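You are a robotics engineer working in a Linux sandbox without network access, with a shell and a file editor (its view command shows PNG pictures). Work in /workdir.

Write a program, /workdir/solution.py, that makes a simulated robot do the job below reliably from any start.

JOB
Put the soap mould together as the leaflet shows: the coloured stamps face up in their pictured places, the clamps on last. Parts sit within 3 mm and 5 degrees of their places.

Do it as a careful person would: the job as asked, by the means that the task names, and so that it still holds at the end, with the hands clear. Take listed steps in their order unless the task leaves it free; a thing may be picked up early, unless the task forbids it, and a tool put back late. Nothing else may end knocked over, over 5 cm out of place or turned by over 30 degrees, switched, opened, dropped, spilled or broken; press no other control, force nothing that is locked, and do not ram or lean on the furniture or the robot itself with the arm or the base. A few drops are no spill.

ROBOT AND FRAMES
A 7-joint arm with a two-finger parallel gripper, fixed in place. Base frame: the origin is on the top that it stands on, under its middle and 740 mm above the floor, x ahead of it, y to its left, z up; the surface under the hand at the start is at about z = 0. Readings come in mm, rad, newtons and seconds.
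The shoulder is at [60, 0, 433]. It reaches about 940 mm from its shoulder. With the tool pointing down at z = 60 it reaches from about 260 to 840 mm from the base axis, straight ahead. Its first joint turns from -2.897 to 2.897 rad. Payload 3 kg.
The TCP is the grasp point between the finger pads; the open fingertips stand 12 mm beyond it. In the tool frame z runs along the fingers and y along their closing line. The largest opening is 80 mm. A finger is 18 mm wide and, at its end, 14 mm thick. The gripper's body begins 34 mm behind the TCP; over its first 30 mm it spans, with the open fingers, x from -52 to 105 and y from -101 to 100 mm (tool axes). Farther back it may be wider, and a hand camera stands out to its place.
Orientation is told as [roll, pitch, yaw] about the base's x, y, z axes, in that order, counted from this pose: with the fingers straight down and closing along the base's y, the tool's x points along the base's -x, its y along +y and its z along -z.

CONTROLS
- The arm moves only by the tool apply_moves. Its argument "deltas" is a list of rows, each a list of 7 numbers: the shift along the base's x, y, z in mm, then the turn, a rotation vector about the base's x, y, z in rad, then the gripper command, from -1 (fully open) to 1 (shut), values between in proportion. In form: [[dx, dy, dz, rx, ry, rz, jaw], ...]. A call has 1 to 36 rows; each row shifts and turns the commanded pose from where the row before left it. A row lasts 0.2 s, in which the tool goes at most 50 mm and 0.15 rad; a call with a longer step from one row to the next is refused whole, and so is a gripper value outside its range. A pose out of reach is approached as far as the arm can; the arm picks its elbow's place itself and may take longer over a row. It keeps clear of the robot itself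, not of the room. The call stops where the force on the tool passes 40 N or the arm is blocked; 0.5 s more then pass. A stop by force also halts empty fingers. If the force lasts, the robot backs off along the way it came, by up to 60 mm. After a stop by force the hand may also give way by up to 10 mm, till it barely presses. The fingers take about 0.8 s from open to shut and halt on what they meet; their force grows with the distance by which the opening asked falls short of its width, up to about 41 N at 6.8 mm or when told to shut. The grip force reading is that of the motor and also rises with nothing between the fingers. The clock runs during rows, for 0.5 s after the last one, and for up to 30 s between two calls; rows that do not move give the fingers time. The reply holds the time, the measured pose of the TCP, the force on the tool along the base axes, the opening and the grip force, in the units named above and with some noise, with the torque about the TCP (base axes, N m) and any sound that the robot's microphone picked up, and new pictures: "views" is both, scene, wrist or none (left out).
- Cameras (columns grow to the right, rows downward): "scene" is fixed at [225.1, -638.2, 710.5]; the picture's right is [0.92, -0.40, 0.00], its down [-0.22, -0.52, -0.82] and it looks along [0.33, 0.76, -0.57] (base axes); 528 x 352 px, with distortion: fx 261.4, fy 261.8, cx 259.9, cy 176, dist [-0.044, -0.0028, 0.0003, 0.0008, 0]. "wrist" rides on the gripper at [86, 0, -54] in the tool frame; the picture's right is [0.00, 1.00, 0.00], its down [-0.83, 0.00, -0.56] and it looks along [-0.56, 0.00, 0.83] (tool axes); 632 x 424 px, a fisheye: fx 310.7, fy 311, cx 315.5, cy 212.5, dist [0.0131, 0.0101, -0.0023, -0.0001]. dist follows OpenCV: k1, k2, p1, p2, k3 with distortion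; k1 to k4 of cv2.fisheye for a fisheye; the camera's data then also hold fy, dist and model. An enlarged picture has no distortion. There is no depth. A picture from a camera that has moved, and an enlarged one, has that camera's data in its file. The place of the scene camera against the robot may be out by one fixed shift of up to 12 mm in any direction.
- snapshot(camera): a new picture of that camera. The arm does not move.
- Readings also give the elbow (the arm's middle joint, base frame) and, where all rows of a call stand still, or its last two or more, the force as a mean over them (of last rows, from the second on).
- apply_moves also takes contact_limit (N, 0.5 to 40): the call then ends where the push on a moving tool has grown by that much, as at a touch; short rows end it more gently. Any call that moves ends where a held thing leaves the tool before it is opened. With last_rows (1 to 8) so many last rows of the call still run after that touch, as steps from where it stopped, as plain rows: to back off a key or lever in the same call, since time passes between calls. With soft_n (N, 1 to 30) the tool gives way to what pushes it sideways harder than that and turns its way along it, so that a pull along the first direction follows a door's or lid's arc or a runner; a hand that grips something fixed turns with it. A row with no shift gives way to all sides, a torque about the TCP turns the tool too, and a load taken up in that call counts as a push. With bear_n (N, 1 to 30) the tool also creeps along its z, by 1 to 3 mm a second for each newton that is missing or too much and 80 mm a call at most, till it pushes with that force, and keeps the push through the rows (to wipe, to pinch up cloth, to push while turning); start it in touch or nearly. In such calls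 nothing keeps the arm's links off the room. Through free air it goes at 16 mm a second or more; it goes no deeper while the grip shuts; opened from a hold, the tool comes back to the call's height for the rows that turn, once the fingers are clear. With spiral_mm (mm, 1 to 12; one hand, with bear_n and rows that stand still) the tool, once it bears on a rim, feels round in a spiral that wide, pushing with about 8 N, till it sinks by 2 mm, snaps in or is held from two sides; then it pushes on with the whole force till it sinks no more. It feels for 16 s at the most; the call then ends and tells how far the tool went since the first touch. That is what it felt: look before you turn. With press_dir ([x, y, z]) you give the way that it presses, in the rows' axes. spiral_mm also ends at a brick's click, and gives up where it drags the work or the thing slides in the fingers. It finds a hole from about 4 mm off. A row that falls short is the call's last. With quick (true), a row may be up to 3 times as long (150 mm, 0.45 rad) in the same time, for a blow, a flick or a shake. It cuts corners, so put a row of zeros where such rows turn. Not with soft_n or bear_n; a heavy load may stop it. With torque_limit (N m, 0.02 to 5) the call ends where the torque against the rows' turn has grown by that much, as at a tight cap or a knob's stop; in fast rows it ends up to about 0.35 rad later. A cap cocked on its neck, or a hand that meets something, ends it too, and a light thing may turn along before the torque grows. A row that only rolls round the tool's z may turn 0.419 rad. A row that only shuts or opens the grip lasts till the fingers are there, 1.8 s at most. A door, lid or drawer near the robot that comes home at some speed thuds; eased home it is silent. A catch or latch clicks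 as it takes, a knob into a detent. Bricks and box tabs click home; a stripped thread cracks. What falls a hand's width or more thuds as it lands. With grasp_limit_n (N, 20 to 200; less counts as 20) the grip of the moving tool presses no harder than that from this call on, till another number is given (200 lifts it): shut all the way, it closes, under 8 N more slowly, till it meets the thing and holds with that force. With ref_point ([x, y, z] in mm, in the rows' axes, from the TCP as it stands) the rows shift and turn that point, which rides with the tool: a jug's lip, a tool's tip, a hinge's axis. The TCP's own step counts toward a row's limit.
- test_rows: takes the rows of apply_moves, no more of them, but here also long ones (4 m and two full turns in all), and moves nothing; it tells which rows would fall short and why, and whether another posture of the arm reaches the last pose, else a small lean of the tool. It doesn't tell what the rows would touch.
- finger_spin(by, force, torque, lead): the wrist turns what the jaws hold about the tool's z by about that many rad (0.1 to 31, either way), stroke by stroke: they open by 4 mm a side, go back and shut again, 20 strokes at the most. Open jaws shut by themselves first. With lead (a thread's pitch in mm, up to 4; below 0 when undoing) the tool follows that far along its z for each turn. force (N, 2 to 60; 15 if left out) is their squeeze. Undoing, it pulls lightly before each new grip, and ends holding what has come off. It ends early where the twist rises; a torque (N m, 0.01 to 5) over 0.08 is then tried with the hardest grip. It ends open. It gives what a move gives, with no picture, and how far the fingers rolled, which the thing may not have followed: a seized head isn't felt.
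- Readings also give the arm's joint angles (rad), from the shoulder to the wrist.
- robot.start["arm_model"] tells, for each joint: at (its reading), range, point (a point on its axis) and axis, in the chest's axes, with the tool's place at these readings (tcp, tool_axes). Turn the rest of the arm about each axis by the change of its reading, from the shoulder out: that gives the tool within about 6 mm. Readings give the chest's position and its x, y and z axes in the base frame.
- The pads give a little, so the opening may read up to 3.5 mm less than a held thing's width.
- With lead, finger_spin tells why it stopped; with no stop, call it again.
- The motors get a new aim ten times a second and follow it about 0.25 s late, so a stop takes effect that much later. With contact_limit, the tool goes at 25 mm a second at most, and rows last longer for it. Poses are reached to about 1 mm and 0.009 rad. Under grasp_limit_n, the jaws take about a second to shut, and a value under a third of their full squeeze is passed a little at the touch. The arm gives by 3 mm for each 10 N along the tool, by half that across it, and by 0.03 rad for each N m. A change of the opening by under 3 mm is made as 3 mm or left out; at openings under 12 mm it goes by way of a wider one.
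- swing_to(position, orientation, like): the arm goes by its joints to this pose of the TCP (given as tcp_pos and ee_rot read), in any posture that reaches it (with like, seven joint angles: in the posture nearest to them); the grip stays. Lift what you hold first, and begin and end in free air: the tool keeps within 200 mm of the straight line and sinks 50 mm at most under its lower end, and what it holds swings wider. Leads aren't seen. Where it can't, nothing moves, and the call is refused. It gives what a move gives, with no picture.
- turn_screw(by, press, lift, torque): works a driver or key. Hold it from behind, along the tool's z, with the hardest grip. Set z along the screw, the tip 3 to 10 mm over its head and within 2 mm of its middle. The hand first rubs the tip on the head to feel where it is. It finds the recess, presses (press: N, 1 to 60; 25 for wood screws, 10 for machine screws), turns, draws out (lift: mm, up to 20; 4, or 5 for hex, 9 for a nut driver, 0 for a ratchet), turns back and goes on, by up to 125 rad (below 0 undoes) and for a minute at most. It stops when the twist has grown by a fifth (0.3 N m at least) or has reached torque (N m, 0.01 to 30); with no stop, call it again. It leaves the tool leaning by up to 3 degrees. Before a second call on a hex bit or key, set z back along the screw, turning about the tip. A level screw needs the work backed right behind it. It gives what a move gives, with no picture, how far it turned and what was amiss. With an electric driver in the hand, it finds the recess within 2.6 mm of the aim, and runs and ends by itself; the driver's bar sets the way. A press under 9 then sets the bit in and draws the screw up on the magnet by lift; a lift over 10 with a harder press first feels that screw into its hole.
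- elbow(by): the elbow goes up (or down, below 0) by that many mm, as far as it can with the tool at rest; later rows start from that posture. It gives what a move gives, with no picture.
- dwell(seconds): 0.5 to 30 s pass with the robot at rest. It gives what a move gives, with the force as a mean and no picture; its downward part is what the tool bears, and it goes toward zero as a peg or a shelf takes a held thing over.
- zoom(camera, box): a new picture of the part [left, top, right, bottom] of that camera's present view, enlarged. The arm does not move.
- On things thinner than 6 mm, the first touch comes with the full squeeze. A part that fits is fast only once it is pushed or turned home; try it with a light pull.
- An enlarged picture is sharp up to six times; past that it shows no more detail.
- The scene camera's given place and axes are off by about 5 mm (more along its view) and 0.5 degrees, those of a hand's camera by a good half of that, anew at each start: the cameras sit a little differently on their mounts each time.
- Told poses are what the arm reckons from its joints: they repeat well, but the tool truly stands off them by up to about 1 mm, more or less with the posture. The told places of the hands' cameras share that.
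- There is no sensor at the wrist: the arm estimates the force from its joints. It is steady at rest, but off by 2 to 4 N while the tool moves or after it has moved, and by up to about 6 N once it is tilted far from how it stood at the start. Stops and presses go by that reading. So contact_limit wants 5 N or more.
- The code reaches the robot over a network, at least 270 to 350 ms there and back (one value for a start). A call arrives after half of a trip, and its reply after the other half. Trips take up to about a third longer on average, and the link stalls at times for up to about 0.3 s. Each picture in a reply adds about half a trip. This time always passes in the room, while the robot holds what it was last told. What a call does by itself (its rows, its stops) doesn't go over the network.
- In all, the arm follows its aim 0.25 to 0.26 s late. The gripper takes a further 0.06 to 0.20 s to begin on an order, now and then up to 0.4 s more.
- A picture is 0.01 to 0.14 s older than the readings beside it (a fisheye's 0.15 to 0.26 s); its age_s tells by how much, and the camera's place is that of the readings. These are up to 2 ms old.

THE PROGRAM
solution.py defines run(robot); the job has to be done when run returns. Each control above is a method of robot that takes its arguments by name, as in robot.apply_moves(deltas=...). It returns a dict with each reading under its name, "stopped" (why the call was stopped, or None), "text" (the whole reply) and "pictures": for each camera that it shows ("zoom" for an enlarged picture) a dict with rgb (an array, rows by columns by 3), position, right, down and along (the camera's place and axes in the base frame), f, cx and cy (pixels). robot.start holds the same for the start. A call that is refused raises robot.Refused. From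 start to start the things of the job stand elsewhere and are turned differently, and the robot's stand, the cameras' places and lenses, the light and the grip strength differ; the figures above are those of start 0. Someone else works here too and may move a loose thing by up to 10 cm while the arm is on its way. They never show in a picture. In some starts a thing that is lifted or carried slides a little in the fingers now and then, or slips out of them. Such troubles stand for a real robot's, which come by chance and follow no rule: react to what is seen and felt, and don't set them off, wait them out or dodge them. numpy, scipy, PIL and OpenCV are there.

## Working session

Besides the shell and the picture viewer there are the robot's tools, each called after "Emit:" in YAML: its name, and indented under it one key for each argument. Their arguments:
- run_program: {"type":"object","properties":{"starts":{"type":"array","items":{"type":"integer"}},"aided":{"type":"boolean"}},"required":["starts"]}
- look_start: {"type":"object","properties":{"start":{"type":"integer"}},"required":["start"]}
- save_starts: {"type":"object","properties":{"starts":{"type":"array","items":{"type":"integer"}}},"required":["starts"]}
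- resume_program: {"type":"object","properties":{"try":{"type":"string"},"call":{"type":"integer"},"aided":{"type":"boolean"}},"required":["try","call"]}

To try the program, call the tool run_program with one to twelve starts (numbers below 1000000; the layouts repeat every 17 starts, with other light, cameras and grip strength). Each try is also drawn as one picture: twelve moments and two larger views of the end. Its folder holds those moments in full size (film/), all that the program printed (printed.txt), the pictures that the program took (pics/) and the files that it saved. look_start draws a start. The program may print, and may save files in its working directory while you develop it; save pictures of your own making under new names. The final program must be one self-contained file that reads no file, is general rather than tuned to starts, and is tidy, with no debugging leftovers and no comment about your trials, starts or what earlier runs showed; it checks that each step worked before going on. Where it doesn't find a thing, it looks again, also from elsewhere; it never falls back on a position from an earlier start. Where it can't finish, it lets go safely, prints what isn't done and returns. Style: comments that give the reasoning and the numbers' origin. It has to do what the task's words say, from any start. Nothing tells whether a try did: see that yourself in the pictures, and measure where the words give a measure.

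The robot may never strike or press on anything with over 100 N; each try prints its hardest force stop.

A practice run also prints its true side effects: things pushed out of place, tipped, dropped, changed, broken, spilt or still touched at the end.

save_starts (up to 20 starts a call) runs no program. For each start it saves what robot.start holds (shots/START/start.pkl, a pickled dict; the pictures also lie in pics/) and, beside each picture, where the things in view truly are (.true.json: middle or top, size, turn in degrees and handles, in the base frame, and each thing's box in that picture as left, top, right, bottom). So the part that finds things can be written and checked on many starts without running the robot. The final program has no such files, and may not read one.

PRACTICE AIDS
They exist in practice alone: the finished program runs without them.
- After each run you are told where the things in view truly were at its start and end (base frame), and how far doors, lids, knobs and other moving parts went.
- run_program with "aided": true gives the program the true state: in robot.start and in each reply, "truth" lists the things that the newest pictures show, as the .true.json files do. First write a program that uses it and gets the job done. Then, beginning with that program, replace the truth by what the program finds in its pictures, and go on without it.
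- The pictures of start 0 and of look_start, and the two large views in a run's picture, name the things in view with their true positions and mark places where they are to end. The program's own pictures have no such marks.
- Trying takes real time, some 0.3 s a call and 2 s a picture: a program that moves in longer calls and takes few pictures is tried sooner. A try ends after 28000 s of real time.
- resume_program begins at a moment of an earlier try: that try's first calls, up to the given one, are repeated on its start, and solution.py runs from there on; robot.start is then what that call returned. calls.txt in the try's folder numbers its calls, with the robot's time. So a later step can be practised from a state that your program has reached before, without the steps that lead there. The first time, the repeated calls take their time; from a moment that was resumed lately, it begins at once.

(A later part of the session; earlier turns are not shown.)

```bash
cd /workdir && cat src/15_parts.py && sed -n 1,120p src/40_plan.py
```

```text
# ---------------------------------------------------------------- the parts
# Sizes were measured in enlarged pictures.  A part's x runs along its length,
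# and its z is up when it sits in the mould.

THROUGH = (-999, 999)
THIN = 8.0                 # the dividers are thinner than this, all else is thicker
PLAY = 0.4                 # every groove is this much wider than its part, on each side
MOULD_Y = 3.5              # the mould's middle lies behind the base's, away from the label
COLUMN, ROW = 56.0, 38.0   # pockets stand at x = 0 and +-COLUMN, y = +-ROW
SIDE_Y, END_X, CLAMP_X = 80.0, 88.0, 109.0
POCKET_DEPTH, GROOVE_DEPTH = 3.0, 8.0
SIDE_NOTCH, CLAMP_NOTCH = 10.0, 12.0


def slot(middle, width):
    return middle - width / 2 - PLAY, middle + width / 2 + PLAY


def rectangle(x0, x1, y0, y1, z):
    corners = [(x0, y0, z), (x1, y0, z), (x1, y1, z), (x0, y1, z)]
    return list(zip(corners, corners[1:] + corners[:1]))


def rest_shape(kind, length):
    return Shape((100, length, 20), [THROUGH + slot(y, w) + (SLOT_FLOOR - 10, 99) for y, w in SLOTS[kind]], 0.8)


# The rests' slots run along x: (y, thickness of the part that fits).
SLOTS = {'long rest': ((-96, 12), (-48, 12), (0, 4), (48, 12), (96, 12)),
         'short rest': ((-63, 4), (-21, 4), (21, 12), (63, 12))}
SLOT_FLOOR, SLOT_DEPTH = 6.0, 14.0
REST_OF = {'side': 'long rest', 'clamp': 'long rest', 'long divider': 'long rest', 'end': 'short rest', 'short divider': 'short rest'}
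LABEL = (-50, 50, -104.5, -91.5)
SHAPES = {
    'base': Shape((280, 217, 24),
                  [slot(x, 36.4) + slot(MOULD_Y + y, 56.4) + (12 - POCKET_DEPTH, 99)
                   for x in (-COLUMN, 0, COLUMN) for y in (-ROW, ROW)]
                  + [slot(0, 254) + slot(MOULD_Y + y, 12) + (12 - GROOVE_DEPTH, 99) for y in (-SIDE_Y, SIDE_Y)],
                  0.0, rectangle(*LABEL, 12)),
    'stamp': Shape((56, 36, 11), (), 0.5),      # +x points to the top of its motif
    # The grooves of sides and ends are in the +y face, which looks into the mould.
    'side': Shape((254, 12, 54),
                  [slot(s * END_X, 12) + (1 - PLAY, 99) + THROUGH for s in (-1, 1)]
                  + [slot(s * COLUMN / 2, 4) + (2 - PLAY, 99) + THROUGH for s in (-1, 1)]
                  + [slot(s * CLAMP_X, 12) + THROUGH + (27 - SIDE_NOTCH, 99) for s in (-1, 1)], 0.8),
    'end': Shape((158, 12, 46), [slot(0, 4) + (2 - PLAY, 99) + THROUGH], 0.8),
    'long divider': Shape((172, 4, 46), [slot(s * COLUMN / 2, 4) + THROUGH + (-PLAY, 99) for s in (-1, 1)], 0.8),
    'short divider': Shape((156, 4, 46), [slot(0, 4) + THROUGH + (-99, PLAY)], 0.8),
    'clamp': Shape((208, 12, 28), [slot(s * SIDE_Y, 12) + THROUGH + (-99, CLAMP_NOTCH - 14) for s in (-1, 1)], 0.8),
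    'long rest': rest_shape('long rest', 228),
    'short rest': rest_shape('short rest', 162),
    'leaflet': Shape((420, 1, 303)),
}
# The leaflet's sheet against the middle of its foot line: it leans back by 31 degrees.
LEAFLET_LEAN = pose((0, 78, 131), turn(0, -31 * DEG))
# Its prop comes down 193 mm behind that line; the room between the two is drawn filled.
SHAPES['leaflet'].boxes += Boxes.spanning((-215, 215, 50, 200, 0, 75), (-215, 215, 120, 200, 0, 190)).at(inverse(LEAFLET_LEAN))
MATERIAL_OF = {'base': 'wood', 'side': 'wood', 'end': 'wood', 'clamp': 'dark', 'long divider': 'white',
               'short divider': 'white', 'long rest': 'rest', 'short rest': 'rest', 'leaflet': 'white'}


class Thing:
    """Something in the room whose pose is known or supposed.  It may ride on the base or the arm."""

    def __init__(self, kind, frame, colour=None, free=False):
        self.kind, self.colour = kind, colour
        self.free = free                         # whether it is not known to stand on the table or in a slot
        self.carrier, self.local = None, frame
        self.shape = SHAPES[kind]
        self.material = colour or MATERIAL_OF[kind]
        self.score = 1.0                         # how well the pictures bear it out

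    @property
    def pose(self):
        return self.local if self.carrier is None else self.carrier.pose @ self.local

    @pose.setter
    def pose(self, frame):
        self.local = frame if self.carrier is None else inverse(self.carrier.pose) @ frame

    def ride(self, carrier):
        frame, self.carrier = self.pose, carrier
        self.pose = frame

    @property
    def name(self):
        return f'{self.colour} {self.kind}' if self.colour else self.kind

    @property
    def boxes(self):
        return self.shape.boxes.at(self.pose)

    @property
    def hull(self):
        return self.shape.hull.at(self.pose)


def boxes_of(things):
    return sum((thing.boxes for thing in things), Boxes())


# For each kind: the heights over its seat at which it passes a rim, and the height at which it is let go to slide home.
# A side sticks once it is tipped by 6 degrees.  An end or divider would tip it so if it were held 1 mm off
# under 3 mm up, or if it fell askew from over 8 mm.  Under 5 mm the fingers round a clamp would meet the mould's end.
RIMS = {'stamp': ((POCKET_DEPTH,), -.5), 'side': ((GROOVE_DEPTH,), .5), 'end': ((46,), 6), 'long divider': ((46,), 6),
        'short divider': ((46, 23), 6), 'clamp': ((SIDE_NOTCH + CLAMP_NOTCH, CLAMP_NOTCH), 5)}
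WAYS_UP = (turn(1, -math.pi / 2), turn(0, math.pi / 2), np.eye(3))      # these bring a part's x, y or z upward
# Three motifs have a top: it is raised at these points (x, +-y) and flat at those opposite.
# The rose, the daisy and the waves look the same either way round.
MOTIF_MARKS = {'yellow': ((-7, 9), (-9, 8), (-11, 7.5)),        # the pear's belly
               'green': ((19, 2), (20, 2), (21, 1.8)),          # the sprig's top leaf
               'purple': ((12, 4), (15.5, 4), (19, 4))}         # the lavender's upper blossoms


class Place:
    """Where a part fits into a holder, with the seats (in the holder's frame) that it may take there."""

    def __init__(self, holder, kind, seats, colour=None, rims=None):
        self.holder, self.kind, self.seats, self.colour = holder, kind, seats, colour
        self.rims, self.drop = rims or RIMS[kind]
        self.name = f'{colour} {kind}' if colour else kind
        self.part = None
        self.eased = False                       # whether a part was set down for it, to get a better grip
        self.tried = None                        # the target at which a part is, or may be
        self.nudges = 0                          # how often a part was righted here


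def leaflet_steps(base):
    """The places in the leaflet's order, step by step.  Seen from the label, +x is right and +y is back."""
    def place(kind, x, y, bottom, yaws, colour=None):
        seats = [pose((x, MOULD_Y + y, 12 + bottom + SHAPES[kind].size[2] / 2), turn(2, yaw * DEG)) for yaw in yaws]
        if kind == 'end':                        # its groove runs right through, so either edge may be up
            seats.append(seats[0] @ pose(rotation=turn(1, math.pi)))
        return Place(base, kind, seats, colour)

    stamps = [[place('stamp', x, y, -POCKET_DEPTH, [90] if colour in MOTIF_MARKS else [90, -90], colour)
               for x, colour in zip((-COLUMN, 0, COLUMN), colours)]
              for y, colours in ((ROW, ('pink', 'orange', 'yellow')), (-ROW, ('green', 'purple', 'blue')))]
    return stamps + [
        [place('side', 0, s * SIDE_Y, -GROOVE_DEPTH, [90 + s * 90]) for s in (1, -1)],
        [place('end', s * END_X, 0, 0, [s * 90]) for s in (-1, 1)],
        [place('long divider', 0, 0, 0, [0, 180])],
        [place('short divider', s * COLUMN / 2, 0, 0, [90, -90]) for s in (-1, 1)],
        [place('clamp', s * CLAMP_X, 0, 46 - SIDE_NOTCH - CLAMP_NOTCH, [90, -90]) for s in (-1, 1)]]


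# ---------------------------------------------------------------- the hand
# Outline in the tool frame (z along the fingers), from the data sheet and
# from enlarged scene pictures of the hand.

CAMERA_BOX = Boxes([93, 0, -66], turn(1, -34.2 * DEG), [14.5, 15, 14.5])
HAND_BODY = (Boxes.spanning((-21, 21, -101, 101, -48, -34), (-32, 32, -104, 104, -128, -48),
                            (-55, -29, -19, 19, -86, -46), (-46, 46, -94, 46, -200, -113), (-45, 45, -45, 45, -295, -200))
             + Boxes([56, 0, -83], turn(1, -23 * DEG), [28, 8, 7]))


def finger_boxes(opening):
    """Pads (18 x 15 mm) and the outward cranks above them."""
    y = opening / 2
    return Boxes.spanning(*[(-x, x, s * (y + y0), s * (y + y1), z0, z1) for s in (-1, 1)
                            for x, y0, y1, z0, z1 in ((9, 0, 15, -7, 12), (9.5, 6, 21, -16, -7),
                                                      (10.5, 10, 27, -34, -16))])


def column(x, radius, bottom, top):
    """Six crossed boxes make a round column on the x axis."""
    return Boxes([[x, 0, (bottom + top) / 2]] * 6, [turn(2, k * 30 * DEG) for k in range(6)],
                 [[radius, radius * math.tan(15 * DEG), (top - bottom) / 2]] * 6)


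PLATE = (-200, 146, -130, 215)             # it carries the robot, and overhangs the table from 64 mm up
UNDER_PLATE = Boxes.spanning(PLATE + THROUGH)
# The plate with its pole and its pedestal, and the robot's foot, as wide as the arm keeps off it.
ROBOT = (Boxes.spanning(PLATE + (64, 100), (-195, -135, 142, 202, 100, 1000))
         + column(0, 110, -20, 64) + column(60, 91, 100, 440))



# ---------------------------------------------------------------- planning grips and ways

TRAVEL_Z = 175.0               # a held part then passes well over the mould and the rests, which are under 80 mm high
FREE_AIR = 25.0                # mm all round the hand where a swing begins or ends
ROOM_TO_TAKE, ROOM_TO_LEAVE = 9.0, 2.5      # mm between each open finger and the part; seated stamps stand 20 mm apart
# Where it is cramped, the hand makes do with less: (what that costs, mm round the hand, mm beside the part).
CLEARANCES = ((0, 5, ROOM_TO_TAKE), (1.5, 3, 6), (4, 1, 4))
BLADE_GAP, BLADE_HEIGHT = 8.0, 3.0          # mm that a blade keeps from a thing while it slides in, and from the table


def hand_boxes(opening):
    return finger_boxes(opening) + HAND_BODY + CAMERA_BOX


def lowest(boxes):
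    return (boxes.centre[:, 2] - (abs(boxes.axes[:, 2]) * boxes.half).sum(1)).min()


def highest(boxes):
    return (boxes.centre[:, 2] + (abs(boxes.axes[:, 2]) * boxes.half).sum(1)).max()


class Grip:
    """The tool's pose in a part's frame, the width between the pads, how deep they reach, and how awkward it is."""

    def __init__(self, tool, width, bite, cost=0.0):
        self.tool, self.width, self.bite, self.cost = tool, width, bite, cost


@functools.lru_cache(None)
def grips_for(kind):
    """All grips, with their tool poses and costs.  The fingers come over any face, leaning about their closing line."""
    size, grips, axes = SHAPES[kind].size, [], np.eye(3)
    for close, over in itertools.permutations(range(3), 2):
        if size[close] > FULL_OPENING - 2 * ROOM_TO_TAKE:
            continue
        along = 3 - close - over
        most = max(size[along] / 2 - 8, 0)
        offsets = [s * d for d in (0, 10, 20, 35, 55, 75, 100) if d <= most for s in ((1, -1) if d else (1,))]
        bites = [d for d in (3.2, 5, 6, 10, 14, 20) if d < size[over] and (d > 4 or size[over] < 5)]
        for face, side, lean, offset, bite in itertools.product(
                (1, -1), (1, -1), np.arange(-40, 41, 10) * DEG, offsets, bites):
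            z, y = -face * axes[over], side * axes[close]
            x = np.cross(y, z)
            reach = 12 * math.cos(lean) + 9 * abs(math.sin(lean))        # from the TCP to the pad's deepest corner
            tool = pose(offset * axes[along] - (size[over] / 2 - bite + reach) * z - 6 * math.sin(lean) * x,
                        np.c_[x, y, z] @ turn(1, lean))
            # Its weight twists a part out of a grip that is off its middle, shallow or on a pad's corner.
            cost = (abs(offset) / (8 + .2 * most)) ** 1.3 + 12 / bite + (lean / (25 * DEG)) ** 2 + size[close] / 30
            # Only the near end shows how far along itself a plain plank sits in the fingers.
            if kind not in ('stamp', 'side') and abs(apply(tool, CAMERA_BOX.centre[0])[0]) < size[0] / 2 + 17:
                cost += 3
            grips.append(Grip(tool, size[close], bite, cost))
    return grips, np.array([grip.tool for grip in grips]), np.array([grip.cost for grip in grips])


class Way:
    """Tool poses from a working pose out into free air, and the arm's posture at the last."""

    def __init__(self, poses, joints):
        self.poses, self.joints = poses, joints


class Target:
    """Where a part is to go: into a place, turned as one of its seats, or (without a place) on to the table.

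    A plank that serves as a blade goes on from there by the level shifts of a stroke.
    """

    def __init__(self, seat, place=None, stroke=(), cost=0.0):
        self.seat, self.place, self.stroke, self.cost = seat, place, stroke, cost
        self.depth, self.drop = (place.rims[0], max(place.drop, 0)) if place else (0, 0)

    @property
    def pose(self):
        return self.place.holder.pose @ self.seat if self.place else self.seat


def targets_in(place):
    return [Target(seat, place) for seat in place.seats]


class Plan:
    def __init__(self, part, grip, opening, target, fetch, cost):
        self.part, self.grip, self.opening, self.target, self.fetch, self.cost = part, grip, opening, target, fetch, cost


class Planner:
    def __init__(self, model, room, mount):
        self.model, self.room, self.mount = model, room, mount      # mount: the camera in the tool's frame

    def obstacles(self, *left_out):
        return boxes_of(self.room.without(*left_out)) + ROBOT + self.room.walls

    def arm_is_clear(self, joints):
        """Only the leaflet and the walls are tall enough to meet the arm."""
        return self.model.forearm(joints).gap(boxes_of(self.room.all('leaflet')) + self.room.walls, 11) > 10

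    @staticmethod
    def fits(hand, tool, obstacles, margin):
        placed = hand.at(tool)
        return lowest(placed) > .6 and placed.gap(obstacles, margin + 1) > margin

    def way_out(self, tool, hand, load, rise, obstacles, margin):
        """Rises by at least `rise`, then goes on into free air at the travel height: upright if it can, else aslant."""
        joints = self.model.solve(tool)
        if joints is None or not self.arm_is_clear(joints):
            return None
        body, bearing = hand + load, polar(tool[:3, 3])[1]
        hang = tool[2, 3] - lowest(body.at(tool))
        climb = np.array([0, 0, max(TRAVEL_Z, hang + 125, tool[2, 3] + rise + 20) - tool[2, 3]])
        asides = [turn(2, bearing + angle * DEG) @ [length, 0, 0] for length in (70, 140) for angle in (0, 180, -50, 50, -100, 100)]
        for first, aside, level in ([(rise + 20, aside, 0) for aside in [np.zeros(3)] + asides[:2]]
                                    + [(rise, aside, level) for level in (0, .6) for aside in asides]):
            up = np.array([0, 0, min(first, climb[2] - 10)])
            poses = [tool] + [shifted(tool, offset) for offset in [up] + [up + level * aside] * (level > 0) + [climb + aside]]
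            if body.at(poses[-1]).gap(obstacles, FREE_AIR + 1) < FREE_AIR:
                continue
```

```bash
cd /workdir && sed -n 120,306p src/40_plan.py; sed -n 274,348p src/60_parts.py
```

```text
                continue
            steps = [p for a, b in zip(poses, poses[1:]) for p in between(a, b, 20)]
            if not all(self.fits(hand, p, obstacles, margin) for p in steps):
                continue
            if not all(load.at(p).gap(obstacles, 1) > .5 for p in steps if p[2, 3] - tool[2, 3] >= rise):
                continue
            posture = joints
            for step in steps[1::2] + poses[-1:]:
                posture = None if posture is None else self.model.solve(step, posture)
            # The robot swings only to and from postures with the elbow well up.
            plain = None if posture is None else self.model.solve(poses[-1])
            if plain is not None and abs(plain[2]) < .4 and self.arm_is_clear(plain):
                return Way(poses, plain)
        return None

    def bring(self, part, grip, target, obstacles, slack=0.0):
        """The way out from the target, along which the part is brought; it may be let go higher by the slack."""
        hand, high = hand_boxes(grip.width + 2 * ROOM_TO_LEAVE), target.drop + slack
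        tool = shifted(target.pose @ grip.tool, [0, 0, high])
        margin = .5 if target.place or slack else 4 if target.stroke else 10
        stops = [shifted(tool, shift) for shift in target.stroke]
        steps = [step for a, b in zip([tool] + stops, stops) for step in between(a, b, 25)]
        if (not all(self.fits(hand, step, obstacles, margin) for step in stops + [tool] + steps)
                or any(self.model.solve(stop) is None for stop in stops)):
            return None
        return self.way_out(tool, hand, part.shape.boxes.at(inverse(grip.tool)),
                            max(target.depth + 8 - high, grip.bite + 5), obstacles, margin)

    def plan(self, part, targets, refused=(), closing=None, effort=40):
        """The handiest grip that takes the part from where it is to one of the targets, or None.

        If the fingers are round the part already, `closing` gives their closing line in its frame.
        """
        grips, tools, costs = grips_for(part.kind)
        obstacles, rise, ranked = self.obstacles(part), self.rise_for(part), []
        for n, target in enumerate(targets):
            ends = [frame @ tools for frame in (part.pose, target.pose)]
            # The tool points down more than sideways, and its fingers close about level.
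            good = np.all([(end[:, 2, 2] < -.3) & (abs(end[:, 2, 1]) < .5) for end in ends], 0)
            good &= closing is None or tools[:, :3, 1] @ closing > .9
            total = costs + target.cost + sum(self._strain(end) for end in ends)
            for grip in refused:        # grips like one that has failed come last
                total += 4 * (abs(tools - grip.tool) < [.2, .2, .2, 12]).all((1, 2))
            ranked += [(total[k], k, n) for k in np.flatnonzero(good)]
        ranked.sort()
        hopeless = set()
        for loss, margin, beside in CLEARANCES:
            fetches, tried = {}, 0
            for cost, k, n in ranked:
                grip, target = grips[k], targets[n]
                if (k, n) in hopeless or fetches.get(k, True) is None:
                    continue
                hand, tool = hand_boxes(grip.width + 2 * beside), part.pose @ grip.tool
                if (not self.fits(hand, tool, obstacles, margin) or self.model.solve(tool) is None
                        or part.shape.hull.at(inverse(grip.tool)).gap(HAND_BODY + CAMERA_BOX, 6) < 5):
                    fetches[k] = None
                elif not self.bring(part, grip, target, obstacles):
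                    hopeless.add((k, n))
                else:
                    fetches[k] = self.way_out(tool, hand, part.shape.boxes.at(inverse(grip.tool)),
                                              max(rise, grip.bite + 5), obstacles, margin)
                    if fetches[k]:
                        return Plan(part, grip, grip.width + 2 * beside, target, fetches[k], cost + loss)
                    tried += 1
                    if tried > effort:
                        break
        return None

    def slides(self, thing, lengths, step):
        """The level shifts, of these lengths and `step` apart from the thing's own axes, by which it can slide without meeting anything."""
        obstacles = self.obstacles(thing)
        least = min(thing.hull.gap(obstacles, 9), 8) - .5
        for bearing in yaw_of(thing.pose) + np.arange(0, 360, step) * DEG:
            for length in range(5, max(lengths) + 1, 5):
                shift = turn(2, bearing) @ [length, 0, 0]
                moved = thing.hull.at(pose(shift))
                if moved.gap(obstacles, 9) < least or inside(self.room.outline, moved.centre[0]) < 60:
                    break
                if length in lengths:
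                    yield shift

    def strokes(self, blade, thing, shifts):
        """Targets from which a plank on its edge can slide in behind the thing, and push it by one of the (cost, shift)."""
        obstacles, hull, size, targets = self.obstacles(blade, thing), blade.shape.hull, blade.shape.size, []
        upright = turn(0, math.pi * (blade.pose[2, 2] < 0))
        for (cost, shift), side, share in itertools.product(shifts, (1, -1), (0, .4, .8, 1)):
            ahead = unit(shift)
            along = side * np.cross(ahead, [0, 0, 1])
            behind = (thing.shape.corners() @ thing.pose[:3, :3].T @ ahead).max() + size[1] / 2 + BLADE_GAP
            # The thing stays 20 mm from the blade's tip, so that it does not roll off round it.
            middle = thing.pose[:3, 3] - behind * ahead + share * (size[0] / 2 - 20) * along
            start = pose([*middle[:2], size[2] / 2 + BLADE_HEIGHT], turn(2, math.atan2(along[1], along[0])) @ upright)
            entries = (shifted(start, out * along) for out in range(0, 260, 10))
            entry = next((entry for entry in entries if hull.at(entry).gap(UNDER_PLATE) > 8), None)
            end = shifted(start, shift + BLADE_GAP * ahead)
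            if entry is not None and all(hull.at(step).gap(obstacles, 6) > 5
                                         for step in [entry] + between(entry, start, 60) + between(start, end, 15)):
                stroke = [stop[:3, 3] - entry[:3, 3] for stop in (start, end)]
                targets += [Target(entry @ pose(rotation=half), stroke=stroke, cost=cost + share) for half in HALF_TURNS[::3]]
        return targets

    def openness(self, thing, shift):
        """How much room the hand would have round the thing: it wants 70 mm from the robot's plate and 30 from the rest."""
        moved = thing.hull.at(pose(shift))
        return moved.gap(UNDER_PLATE, 70) + moved.gap(boxes_of(self.room.without(thing)), 30)

    def free_spots(self, part, rotations, shun=SHOULDER):
        """Targets on the emptiest handy patch of the table, away from a point to shun, for the part turned in these ways."""
        obstacles = self.obstacles(part)
        need = max(part.shape.size[0] / 2 + 30, 125)

        def worth(spot):
            gap = min(Boxes([*spot[:2], 40], np.eye(3), [1, 1, 60]).gap(obstacles, need), inside(self.room.outline, spot),
                      np.linalg.norm(spot[:2] - shun[:2]) - 200)
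            return gap - abs(polar(spot)[0] - 480) / 20 - np.linalg.norm(spot[:2] - part.pose[:2, 3]) / 100

        spot = max((from_polar(radius, bearing * DEG, 0) for radius in range(330, 700, 45) for bearing in range(-110, 111, 5)),
                   key=worth)
        return [Target(pose(spot + [0, 0, abs(rotation[2]) @ part.shape.size / 2],
                            turn(2, polar(spot)[1] + quarter * math.pi / 2) @ rotation))
                for rotation in rotations for quarter in range(4)]

    def resting_places(self, part, rotations):
        """Targets where the part stays as it is put.  A divider on its edge does so only in a slot."""
        size = part.shape.size
        if size[1] > THIN or abs(rotations[0][2, 1]) > .5:
            return self.free_spots(part, rotations)
        seats = [(rest, pose((0, y, SLOT_FLOOR - 10 + abs(rotation[2]) @ size / 2), half @ rotation))
                 for rest in self.room.things for y, thickness in SLOTS.get(rest.kind, ()) if thickness == size[1]
                 for rotation in rotations for half in HALF_TURNS[::3]]
        return [Target(seat, Place(rest, part.kind, [seat], rims=((SLOT_DEPTH,), .5))) for rest, seat in seats]

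    def vantage(self, points, height, twists, aside):
        """A reachable tool pose and posture from which the camera sees the points from about so far up and aside."""
        middle = points.mean(0)
        radius, bearing = polar(middle)
        obstacles, screens = self.obstacles(), boxes_of(self.room.all('leaflet')) + ROBOT
        trials = []
        for (rank, twist), pitch, out, back, up in itertools.product(
                enumerate(twists), (25, 12, 38, 0, -15), (0, 60, -60, 120, -120, 200, -200), (0, 50, 100), (0, 60, 140)):
            tool = tool_pose((0, 0, 0), bearing + twist * DEG, pitch * DEG)
            eye = (from_polar(radius + out, bearing, middle[2] + height + up)
                   - turn(2, bearing + twist * DEG) @ [aside + back, 0, 0])
            tool[:3, 3] = eye - tool[:3, :3] @ self.mount[:3, 3]
            x, y, z = apply(inverse(tool @ self.mount), points).T
            # The picture reaches 39 degrees up; from 15 degrees down the fingers are in it.
            seen = (abs(np.arctan2(x, z)) < 50 * DEG) & (abs(np.arctan2(y, z) + 10 * DEG) < 26 * DEG)
            cost = math.hypot(out, aside + back, height + up) / 40 + 12 * (1 - seen.mean()) + .5 * rank + abs(pitch - 20) / 60
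            trials.append((cost + self._strain(tool[None])[0] / 2, tool, eye))
        best = None
        for cost, tool, eye in sorted(trials, key=lambda trial: trial[0])[:400]:
            if best and cost > best[0]:
                break
            cost += 12 * screens.hide(eye, points).mean()
            body = hand_boxes(FULL_OPENING).at(tool)
            if (not best or cost < best[0]) and lowest(body) > 125 and body.gap(obstacles, 31) > 30:
                joints = self.model.solve(tool)
                if joints is not None and abs(joints[2]) < .5 and self.arm_is_clear(joints):
                    best = cost, tool, joints
        return best and best[1:]

    def swing_is_clear(self, start, end, body, obstacles, floor, margin):
        """Follows the straight way between two postures."""
        for part in np.linspace(0, 1, 3 + int(abs(end - start).max() / .08))[1:-1]:
            joints = start + part * (end - start)
            placed = body.at(self.model.forward(joints)[0])
            if lowest(placed) < floor or placed.gap(obstacles, margin + 1) < margin or not self.arm_is_clear(joints):
                return False
        return True

    @staticmethod
    def _strain(tools):
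        """What it costs the arm to hold the tool so.

        It likes its wrist 300 to 730 mm out, the last joint off its stops and the tool within 50 degrees of upright.
        """
        wrist = tools[:, :2, 3] - 250 * tools[:, :2, 2] - SHOULDER[:2]
        radius = np.linalg.norm(wrist, axis=1)
        twist = wrap(np.arctan2(-tools[:, 0, 1], tools[:, 1, 1]) - np.arctan2(wrist[:, 1], wrist[:, 0]) - 45 * DEG)
        return (np.maximum(0, 300 - radius) / 25 + np.maximum(0, radius - 730) / 15
                + np.maximum(0, abs(twist) - 145 * DEG) / (10 * DEG)
                + 3 * (1 + tools[:, 2, 2]) + 30 * np.maximum(0, tools[:, 2, 2] + .64) ** 2)

    def rise_for(self, part):
        """How far the part must go straight up to be clear of what it stands in or beside."""
        near = [thing for thing in self.room.without(part) if thing.kind != 'leaflet' and part.hull.gap(thing.hull, 9) < 4]
        return max([0] + [highest(thing.hull) - lowest(part.hull) for thing in near]) + 6
        SAVE(view, probes)
        return {thing: agreement(thing, probes) for thing in [holder] + seated}

    def locate(self, holder, view):
        """Whether the view shows the holder about where it was.  A poor fit may have taken a groove for an edge, and is tried from beside."""
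        before, best = holder.pose, (.42, holder.pose)
        for x, y in ((0, 0), (0, 6), (0, -6), (6, 0), (-6, 0)):
            holder.pose = nudged(before, [x, y, 0, 0, 0, 0])
            scores = [score for score in self.measure(holder, view, (6, 3, 1.5)).values() if score] or [0]
            best = max(best, ((scores[0] + np.mean(scores)) / 2, holder.pose), key=lambda trial: trial[0])
            if best[0] > .55:
                break
        holder.pose = best[1]
        LOG(f'  locate {best[0]:.2f}', x, y, TW(before, holder.pose))
        return best[1] is not before

    def find_base(self):
        room, base = self.room, self.base
        views = [self.look_at(apply(base.pose, base.shape.corners()), 380, twists) for twists in ((0, 180), (90, -90))]
        things = room.things
        room.things = [thing for thing in things if thing is not base and thing.carrier is not base]
        room.scan(views, base.pose[:3, 3], 300, FAMILIES[1:2])
        LOG('  found base', room.all('base') and TW(base.pose, room.all('base')[0].pose))
        base.pose = (room.all('base') + [base])[0].pose
        room.things = things
        for view in views:
            self.locate(base, view)

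    @staticmethod
    def misfit(part, target):
        """How far the part's lower corners stand above, and beside, where they belong."""
        meant = apply(target.pose, part.shape.corners())
        off = (apply(part.pose, part.shape.corners()) - meant)[meant[:, 2] < target.pose[2, 3]]
        return off[:, 2].max(), np.linalg.norm(off[:, :2], axis=1).max()

    # ------------------------------------------------------------ putting

    def bring(self, target):
        """Carries the held part down to just over the target, checking both on the way."""
        part = self.held

        def find_way():
            return self.planner.bring(part, self.grip, target, self.planner.obstacles(part), 1.5 if target.place else 5)

        way = find_way()
        if not way:
            raise Trouble(f'the {part.name} cannot be brought there in this grip')
        self.travel(way.poses[-1], way.joints)
        view = self.look()
        if self.measure_held(view) < .45 and target.place:
            raise Trouble(f'the {part.name} has shifted in the fingers')
        self.grip = Grip(inverse(part.local), self.grip.width, self.grip.bite)
        if target.place and not self.locate(target.place.holder, view):
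            self.find_base()
            raise Trouble(f'the {target.place.holder.name} is not where it was')
        way = find_way()
        if not way:
            raise Trouble(f'the {part.name} has slid too far in the fingers')
        self.way = way
        self.check(self.arm.move(*way.poses[:0:-1], step=14))

    def lower(self, tool):
        """Goes down till the held part stands on the table, which it should do at this pose.

        If the fingertips would get there as soon, they stay 3 mm up and the part drops the rest.
        """
        tips = lowest(finger_boxes(self.arm.width).at(tool))
        if not self.arm.move(shifted(tool, [0, 0, 3 - tips * (tips < 2)]), step=2.5, contact_limit=TOUCH) and tips >= 2:
            self.feel_down(shifted(tool, [0, 0, -10]))
        self.check()

    def insert(self, target, sway, along, across):
        """One try at lowering the held part past the rims of its place.  Where it catches, it is lifted again."""
        part, place, arm = self.held, target.place, self.arm
```

```bash
cd /workdir && cat src/27_room.py
```

```text
# ---------------------------------------------------------------- the room

STAMP_COLOURS = ('pink', 'orange', 'yellow', 'green', 'purple', 'blue')
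# All that is on the table, in the order of the search: large and tall things first, since they hide the others.
# The kinds of one family look alike.
FAMILIES = ([(('leaflet',), None), (('base',), None), (('side', 'side', 'end', 'end'), None),
             (('long rest', 'short rest'), None), (('long divider', 'short divider', 'short divider'), None),
             (('clamp', 'clamp'), None)] + [(('stamp',), colour) for colour in STAMP_COLOURS])
COUNT = {kind: kinds.count(kind) for kinds, _ in FAMILIES for kind in kinds}
HALF_TURNS = [np.eye(3)] + [turn(axis, math.pi) for axis in range(3)]
# A true thing shows over half of its edges and a mean colour gain over 0.4; shadows and clutter show under 0.3 of the edges.
LEAST_EDGES, LEAST_GAIN = .36, .25
LEAST_MATCH = 27       # what a third of a stamp's top gives; less is glare, or a corner of something


def best_sketches(points, sketches, count):
    """Those that show the points largest."""
    def worth(sketch):
        _, distance, visible = sketch.find(apply(inverse(sketch.frame), points))
        return (visible / distance ** 2).sum()

    return sorted(filter(worth, sketches), key=worth, reverse=True)[:count]


def alike(thing, other):
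    """Whether two supposed things fill the same room, to within 3 mm."""
    corners, others = (apply(one.pose, one.shape.corners()) for one in (thing, other))
    return np.linalg.norm(corners[:, None] - others, axis=2).min(1).max() < 3


def turn_to_cuts(thing, views, others):
    """A silhouette is the same any way round; its notches and grooves, or its label, tell how a thing lies."""
    blockers = boxes_of(others)

    def label(frame, view):
        points = apply(frame, [(x, (LABEL[2] + LABEL[3]) / 2, 12) for x in range(LABEL[0], LABEL[1], 4)])
        return -likenesses(sample(view.log, view.project(points)), view.camera.table)['wood'].mean()

    def cuts(frame, view):
        triples, normals = thing.shape.openings
        triples, normals = apply(frame, triples), normals @ frame[:3, :3].T
        to_eye = view.eye - triples[:, 0]
        seen = view.shows((triples + normals[:, None]).reshape(-1, 3), blockers).reshape(-1, 3).all(1)
        weight = seen * np.maximum((unit(to_eye) * normals).sum(1) - .15, 0) * view.lens['f'] / np.linalg.norm(to_eye, axis=1)
        # An opening differs from the face on both of its sides; wood figure does so by under 0.15.
        values = sample(view.log, view.project(triples))
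        contrast = np.linalg.norm(values[:, 1:] - values[:, :1], axis=2).min(1)
        return weight @ (np.minimum(contrast, .6) - .15)

    frames = [thing.pose @ pose(rotation=half) for half in (HALF_TURNS if thing.kind in RIMS else HALF_TURNS[::3])]
    scores = [sum((label if thing.kind == 'base' else cuts)(frame, view) for view in views) for frame in frames]
    thing.pose = frames[np.argmax(scores)]


def calibrate(base, views, others):
    """Finds how the camera truly sits, from views of the base with the hand turned in different ways.

    The mount is off by several mm, more than the base's edges lie apart.  So the base is first
    found in each view by itself, and the mount that makes those places agree starts the joint fit.
    """
    camera, corners, sightings = views[0].camera, base.shape.corners(), []
    for view in views:
        trials = [Thing('base', nudged(base.pose, [x, y, 0, 0, 0, 0])) for x, y in ((0, 0), (6, 6), (-6, 6), (6, -6), (-6, -6))]
        scores = [agreement(trial, fit([trial], [view], [Unknown(trial, 'local', [8, 8, 8, .01, .01, .01])], others, (10, 5, 2.5, 1.2)))
                  for trial in trials]
        sightings.append((view.told, apply(inverse(view.frame) @ trials[np.argmax(scores)].pose, corners)))
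    mount_sigma = np.array([3, 3, 4, .007, .007, .007])
    x0, y0, yaw0 = *base.pose[:2, 3], yaw_of(base.pose)

    def poses(values):
        x, y, yaw = values[6:]
        return nudged(np.eye(4), values[:6] * mount_sigma), pose((x0 + x, y0 + y, 12), turn(2, yaw0 + yaw * DEG))

    def misses(values):
        mount, place = poses(values)
        return np.r_[np.ravel([apply(told @ mount, seen) - apply(place, corners) for told, seen in sightings]), values[:6]]

    mount = Unknown(camera, 'offset', mount_sigma)
    camera.offset, base.pose = poses(least_squares(misses, np.zeros(9), loss='soft_l1').x)
    place = Unknown(base, 'local', [10, 10, .05, .0005, .0005, .02])
    errors = [Unknown(view, 'error', [.3, .3, .3, .0007, .0007, .0007]) for view in views]
    return agreement(base, fit([base], views, [mount, place] + errors, others, (2, 1.2, .8)))


class Room:
    """What is known of the table and the things on it."""

    def __init__(self):
        self.things = []
        self.outline = SHOULDER[:2] + 1100 * np.array([[-1, -1], [1, -1], [1, 1], [-1, 1]])
        self.walls = Boxes()
        self.forgotten = []                      # a thing is often found again as it was
        self.random = np.random.default_rng(0)

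    def all(self, kind, colour=None):
        return [thing for thing in self.things if (thing.kind, thing.colour) == (kind, colour)]

    def loose(self, kind, colour=None):
        return [thing for thing in self.all(kind, colour) if thing.carrier is None]

    def without(self, *things):
        return [thing for thing in self.things if thing not in things]

    def parts_in(self, hull):
        """The loose parts that are supposed to be in this space."""
        return [thing for thing in self.things if thing.kind in RIMS and not thing.carrier and thing.hull.gap(hull, 0) < -3]

    def lacks(self, kinds, colour):
        return any(len(self.all(kind, colour)) < COUNT[kind] for kind in kinds)

    def sketch(self, views):
        sketches = [Sketch(view) for view in views]
        for sketch in sketches:
            sketch.draw(self.outline, self.things)
        return sketches

    def find_table(self, views):
        sketches = self.sketch(views)
        lattice = Lattice(sketches, self.outline.min(0), self.outline.max(0), [0])
        top, spots = lattice.mean([sketch.like['table'] for sketch in sketches], .05)[..., 0] > .4, lattice.points[:, :, 0, :2]
        count, labels = cv2.connectedComponents(cv2.morphologyEx(np.uint8(top), cv2.MORPH_OPEN, np.ones((5, 5))))
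        near = np.linalg.norm(spots - SHOULDER[:2], axis=-1) < 450
        ours = 1 + np.bincount(labels[near], minlength=count + 1)[1:].argmax()
        # Its far corners are out of sight, but it is a rectangle.
        self.outline = cv2.convexHull(cv2.boxPoints(cv2.minAreaRect(spots[labels == ours])))[:, 0].astype(float)
        # A robot needs some 600 mm round it; any edge that is further off may have a wall just behind it.
        for a, b in zip(self.outline, np.roll(self.outline, -1, 0)):
            frame = pose([*(a + b) / 2, 0], turn(2, math.atan2(*(b - a)[::-1])))
            if apply(inverse(frame), SHOULDER)[1] > 590:
                reach = np.linalg.norm(b - a) / 2
                self.walls += Boxes.spanning((-reach, reach, -200, -15, -100, 1500)).at(frame)

    def review(self, views):
        """Fits the loose things that the views show well, and returns those that they contradict."""
        sketches, gone = self.sketch(views), []
        for thing in [thing for thing in self.things if thing.carrier is None and thing.kind not in ('base', 'leaflet')]:
            owned = [(sketch.owner == id(thing)) & (sketch.depth < 450) for sketch in sketches]
            area = sum(((sketch.depth[part] / sketch.FOCUS) ** 2).sum() for sketch, part in zip(sketches, owned))
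            if area > .4 * thing.shape.size.prod() / thing.shape.size.min():
                colour = np.concatenate([sketch.agreed[part] for sketch, part in zip(sketches, owned)]).mean()
                if colour < .35 or refine(thing, views, self.without(thing), (7, 3.5, 1.5)) < LEAST_EDGES:
                    gone.append(thing)
        return gone

    def scan(self, views, middle, reach, families=FAMILIES, focus=np.inf):
        """Adds the missing things that the views show within reach of a point; those within the focus come first."""
        sketches = self.sketch(views)
        lattice = Lattice(sketches, np.maximum(middle[:2] - reach, self.outline.min(0)),
                          np.minimum(middle[:2] + reach, self.outline.max(0)))
        spots = lattice.points[:, :, 0, :2]
        nearness = 1 / (1 + ((spots - middle[:2]) ** 2).sum(-1) / focus ** 2)
        for kinds, colour in families:
            untried, size = inside(self.outline, spots) > 5, SHAPES[kinds[0]].size
            for _ in range(len(kinds) + 4):
                if not self.lacks(kinds, colour):
                    break
                gains = {sketch: sketch.gain(colour or MATERIAL_OF[kinds[0]]) for sketch in sketches}
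                volume = lattice.mean([gain.mean(1) for gain in gains.values()], .3)
                worth = untried * cv2.GaussianBlur(np.maximum(volume.max(2), 0), (0, 0), np.median(size) / 4 / lattice.PITCH)
                worth *= (worth > .08) * nearness
                if not worth.any():
                    break
                distance = np.linalg.norm(spots - spots[np.unravel_index(worth.argmax(), worth.shape)], axis=-1)
                volume *= (distance < size.max() / 3 + 10)[..., None]
                seeds = lattice.points[volume > .6 * volume.max()]
                chosen = best_sketches(seeds, sketches, 6)
                thing = self._identify(kinds, colour, seeds, chosen, [gains[sketch] for sketch in chosen])
                if thing and self._admit(thing):
                    for sketch in sketches:
                        sketch.draw(self.outline, self.things)
                else:
                    untried &= distance > size.max() / 3 + 10

    def _suggestions(self, kind, spot):
        """Poses near the spot with a part standing in the middle of a rest's slot: either may point to the other."""
        for other in self.things:
            if np.linalg.norm(other.pose[:2, 3] - spot) < 220:
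                part, rest = (other.kind, kind) if kind in SLOTS else (kind, other.kind)
                size, level = SHAPES[part].size, pose((*other.pose[:2, 3], 0), turn(2, yaw_of(other.pose)))
                for y in [y for y, thickness in SLOTS[rest] if thickness == size[1]] if REST_OF.get(part) == rest else ():
                    if kind == part:
                        yield level @ pose((0, y, SLOT_FLOOR + size[2] / 2))
                    else:
                        yield from (level @ pose(rotation=half) @ pose((0, -y, 10)) for half in HALF_TURNS[::3])

    def _identify(self, kinds, colour, seeds, sketches, gains):
        """The thing that explains the seeds best, by its silhouette and then by its edges, or None."""
        def silhouette(thing):
            return np.ravel(silhouette_gain(thing.shape, thing.pose[None, :3, :3], thing.pose[None, :3, 3], sketches, gains))

        # Things mostly lie level, and often stand in the slots; the other poses have to do better to be believed.
        trials = [(1.1, Thing(kind, frame)) for kind in sorted(set(kinds)) for frame in self._suggestions(kind, seeds[:, :2].mean(0))]
        trials += [(1.05, Thing(thing.kind, thing.pose, colour, thing.free)) for thing in self.forgotten
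                   if thing.kind in kinds and thing.colour == colour]
        trials += [(1 - .06 * aloft - .05 * aslant, Thing(kind, frame, colour, bool(aloft)))
                   for kind in sorted(set(kinds)) for frame, aloft, aslant in hunt(kind, seeds, sketches, gains, self.random)]
        matches = np.array([trust * match(*silhouette(thing)) for trust, thing in trials])
        tried, best = [], (0, None, None)
        for k in np.argsort(-matches):
            trust, thing = trials[k]
            if matches[k] < max(.8 * matches.max(), LEAST_MATCH) or any(alike(thing, other) for other in tried):
                continue
            tried.append(Thing(thing.kind, thing.pose, colour))
            views = [sketch.view for sketch in best_sketches(apply(thing.pose, thing.shape.corners()), sketches, 3)]
            doubt = max(4, thing.shape.size.max() / 40)
            edges = refine(thing, views, self.things, (2 * doubt, doubt, doubt / 2, doubt / 4))
            gain, area = silhouette(thing)
            thing.score, worth = trust * edges * gain / (area + 1), trust * edges * match(gain, area)
            if len(self.all(thing.kind, colour)) >= COUNT[thing.kind]:
                worth *= .85                     # there are enough of this kind already
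            VERBOSE > 1 and LOG('    ', thing.name, trust, f'{matches[k]:.0f} {match(gain, area):.0f} {gain / (area + 1):.2f} e {edges:.2f}', thing.pose[:3, 3], thing.pose[2, :3])
            if edges > LEAST_EDGES and gain > LEAST_GAIN * area and worth > best[0] and thing.hull.gap(ROBOT, 0) > -3:
                best = worth, thing, views
        _, thing, views = best
        VERBOSE and LOG('  ?', kinds[0], seeds.mean(0).round(), len(seeds), f'{matches.max():.0f}', thing and (thing.name, thing.pose[:3, 3].round(), round(float(thing.score), 2)))
        if thing and thing.kind not in ('stamp', 'leaflet'):
            turn_to_cuts(thing, views, self.things)
            refine(thing, views, self.things, (2, 1))
        return thing

    def _admit(self, thing):
        """Takes the thing in, if it is better borne out than the loose ones that it overlaps or that have its name."""
        rivals = [other for other in self.things if thing.boxes.gap(other.boxes, 0) < -4]
        namesakes = [other for other in self.all(thing.kind, thing.colour) if other not in rivals]
        if len(namesakes) >= COUNT[thing.kind]:
            rivals.append(min(namesakes, key=lambda other: other.score))
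        if any(other.score >= thing.score for other in rivals):
            return False
        self.things = self.without(*rivals) + [thing]
        return True
```

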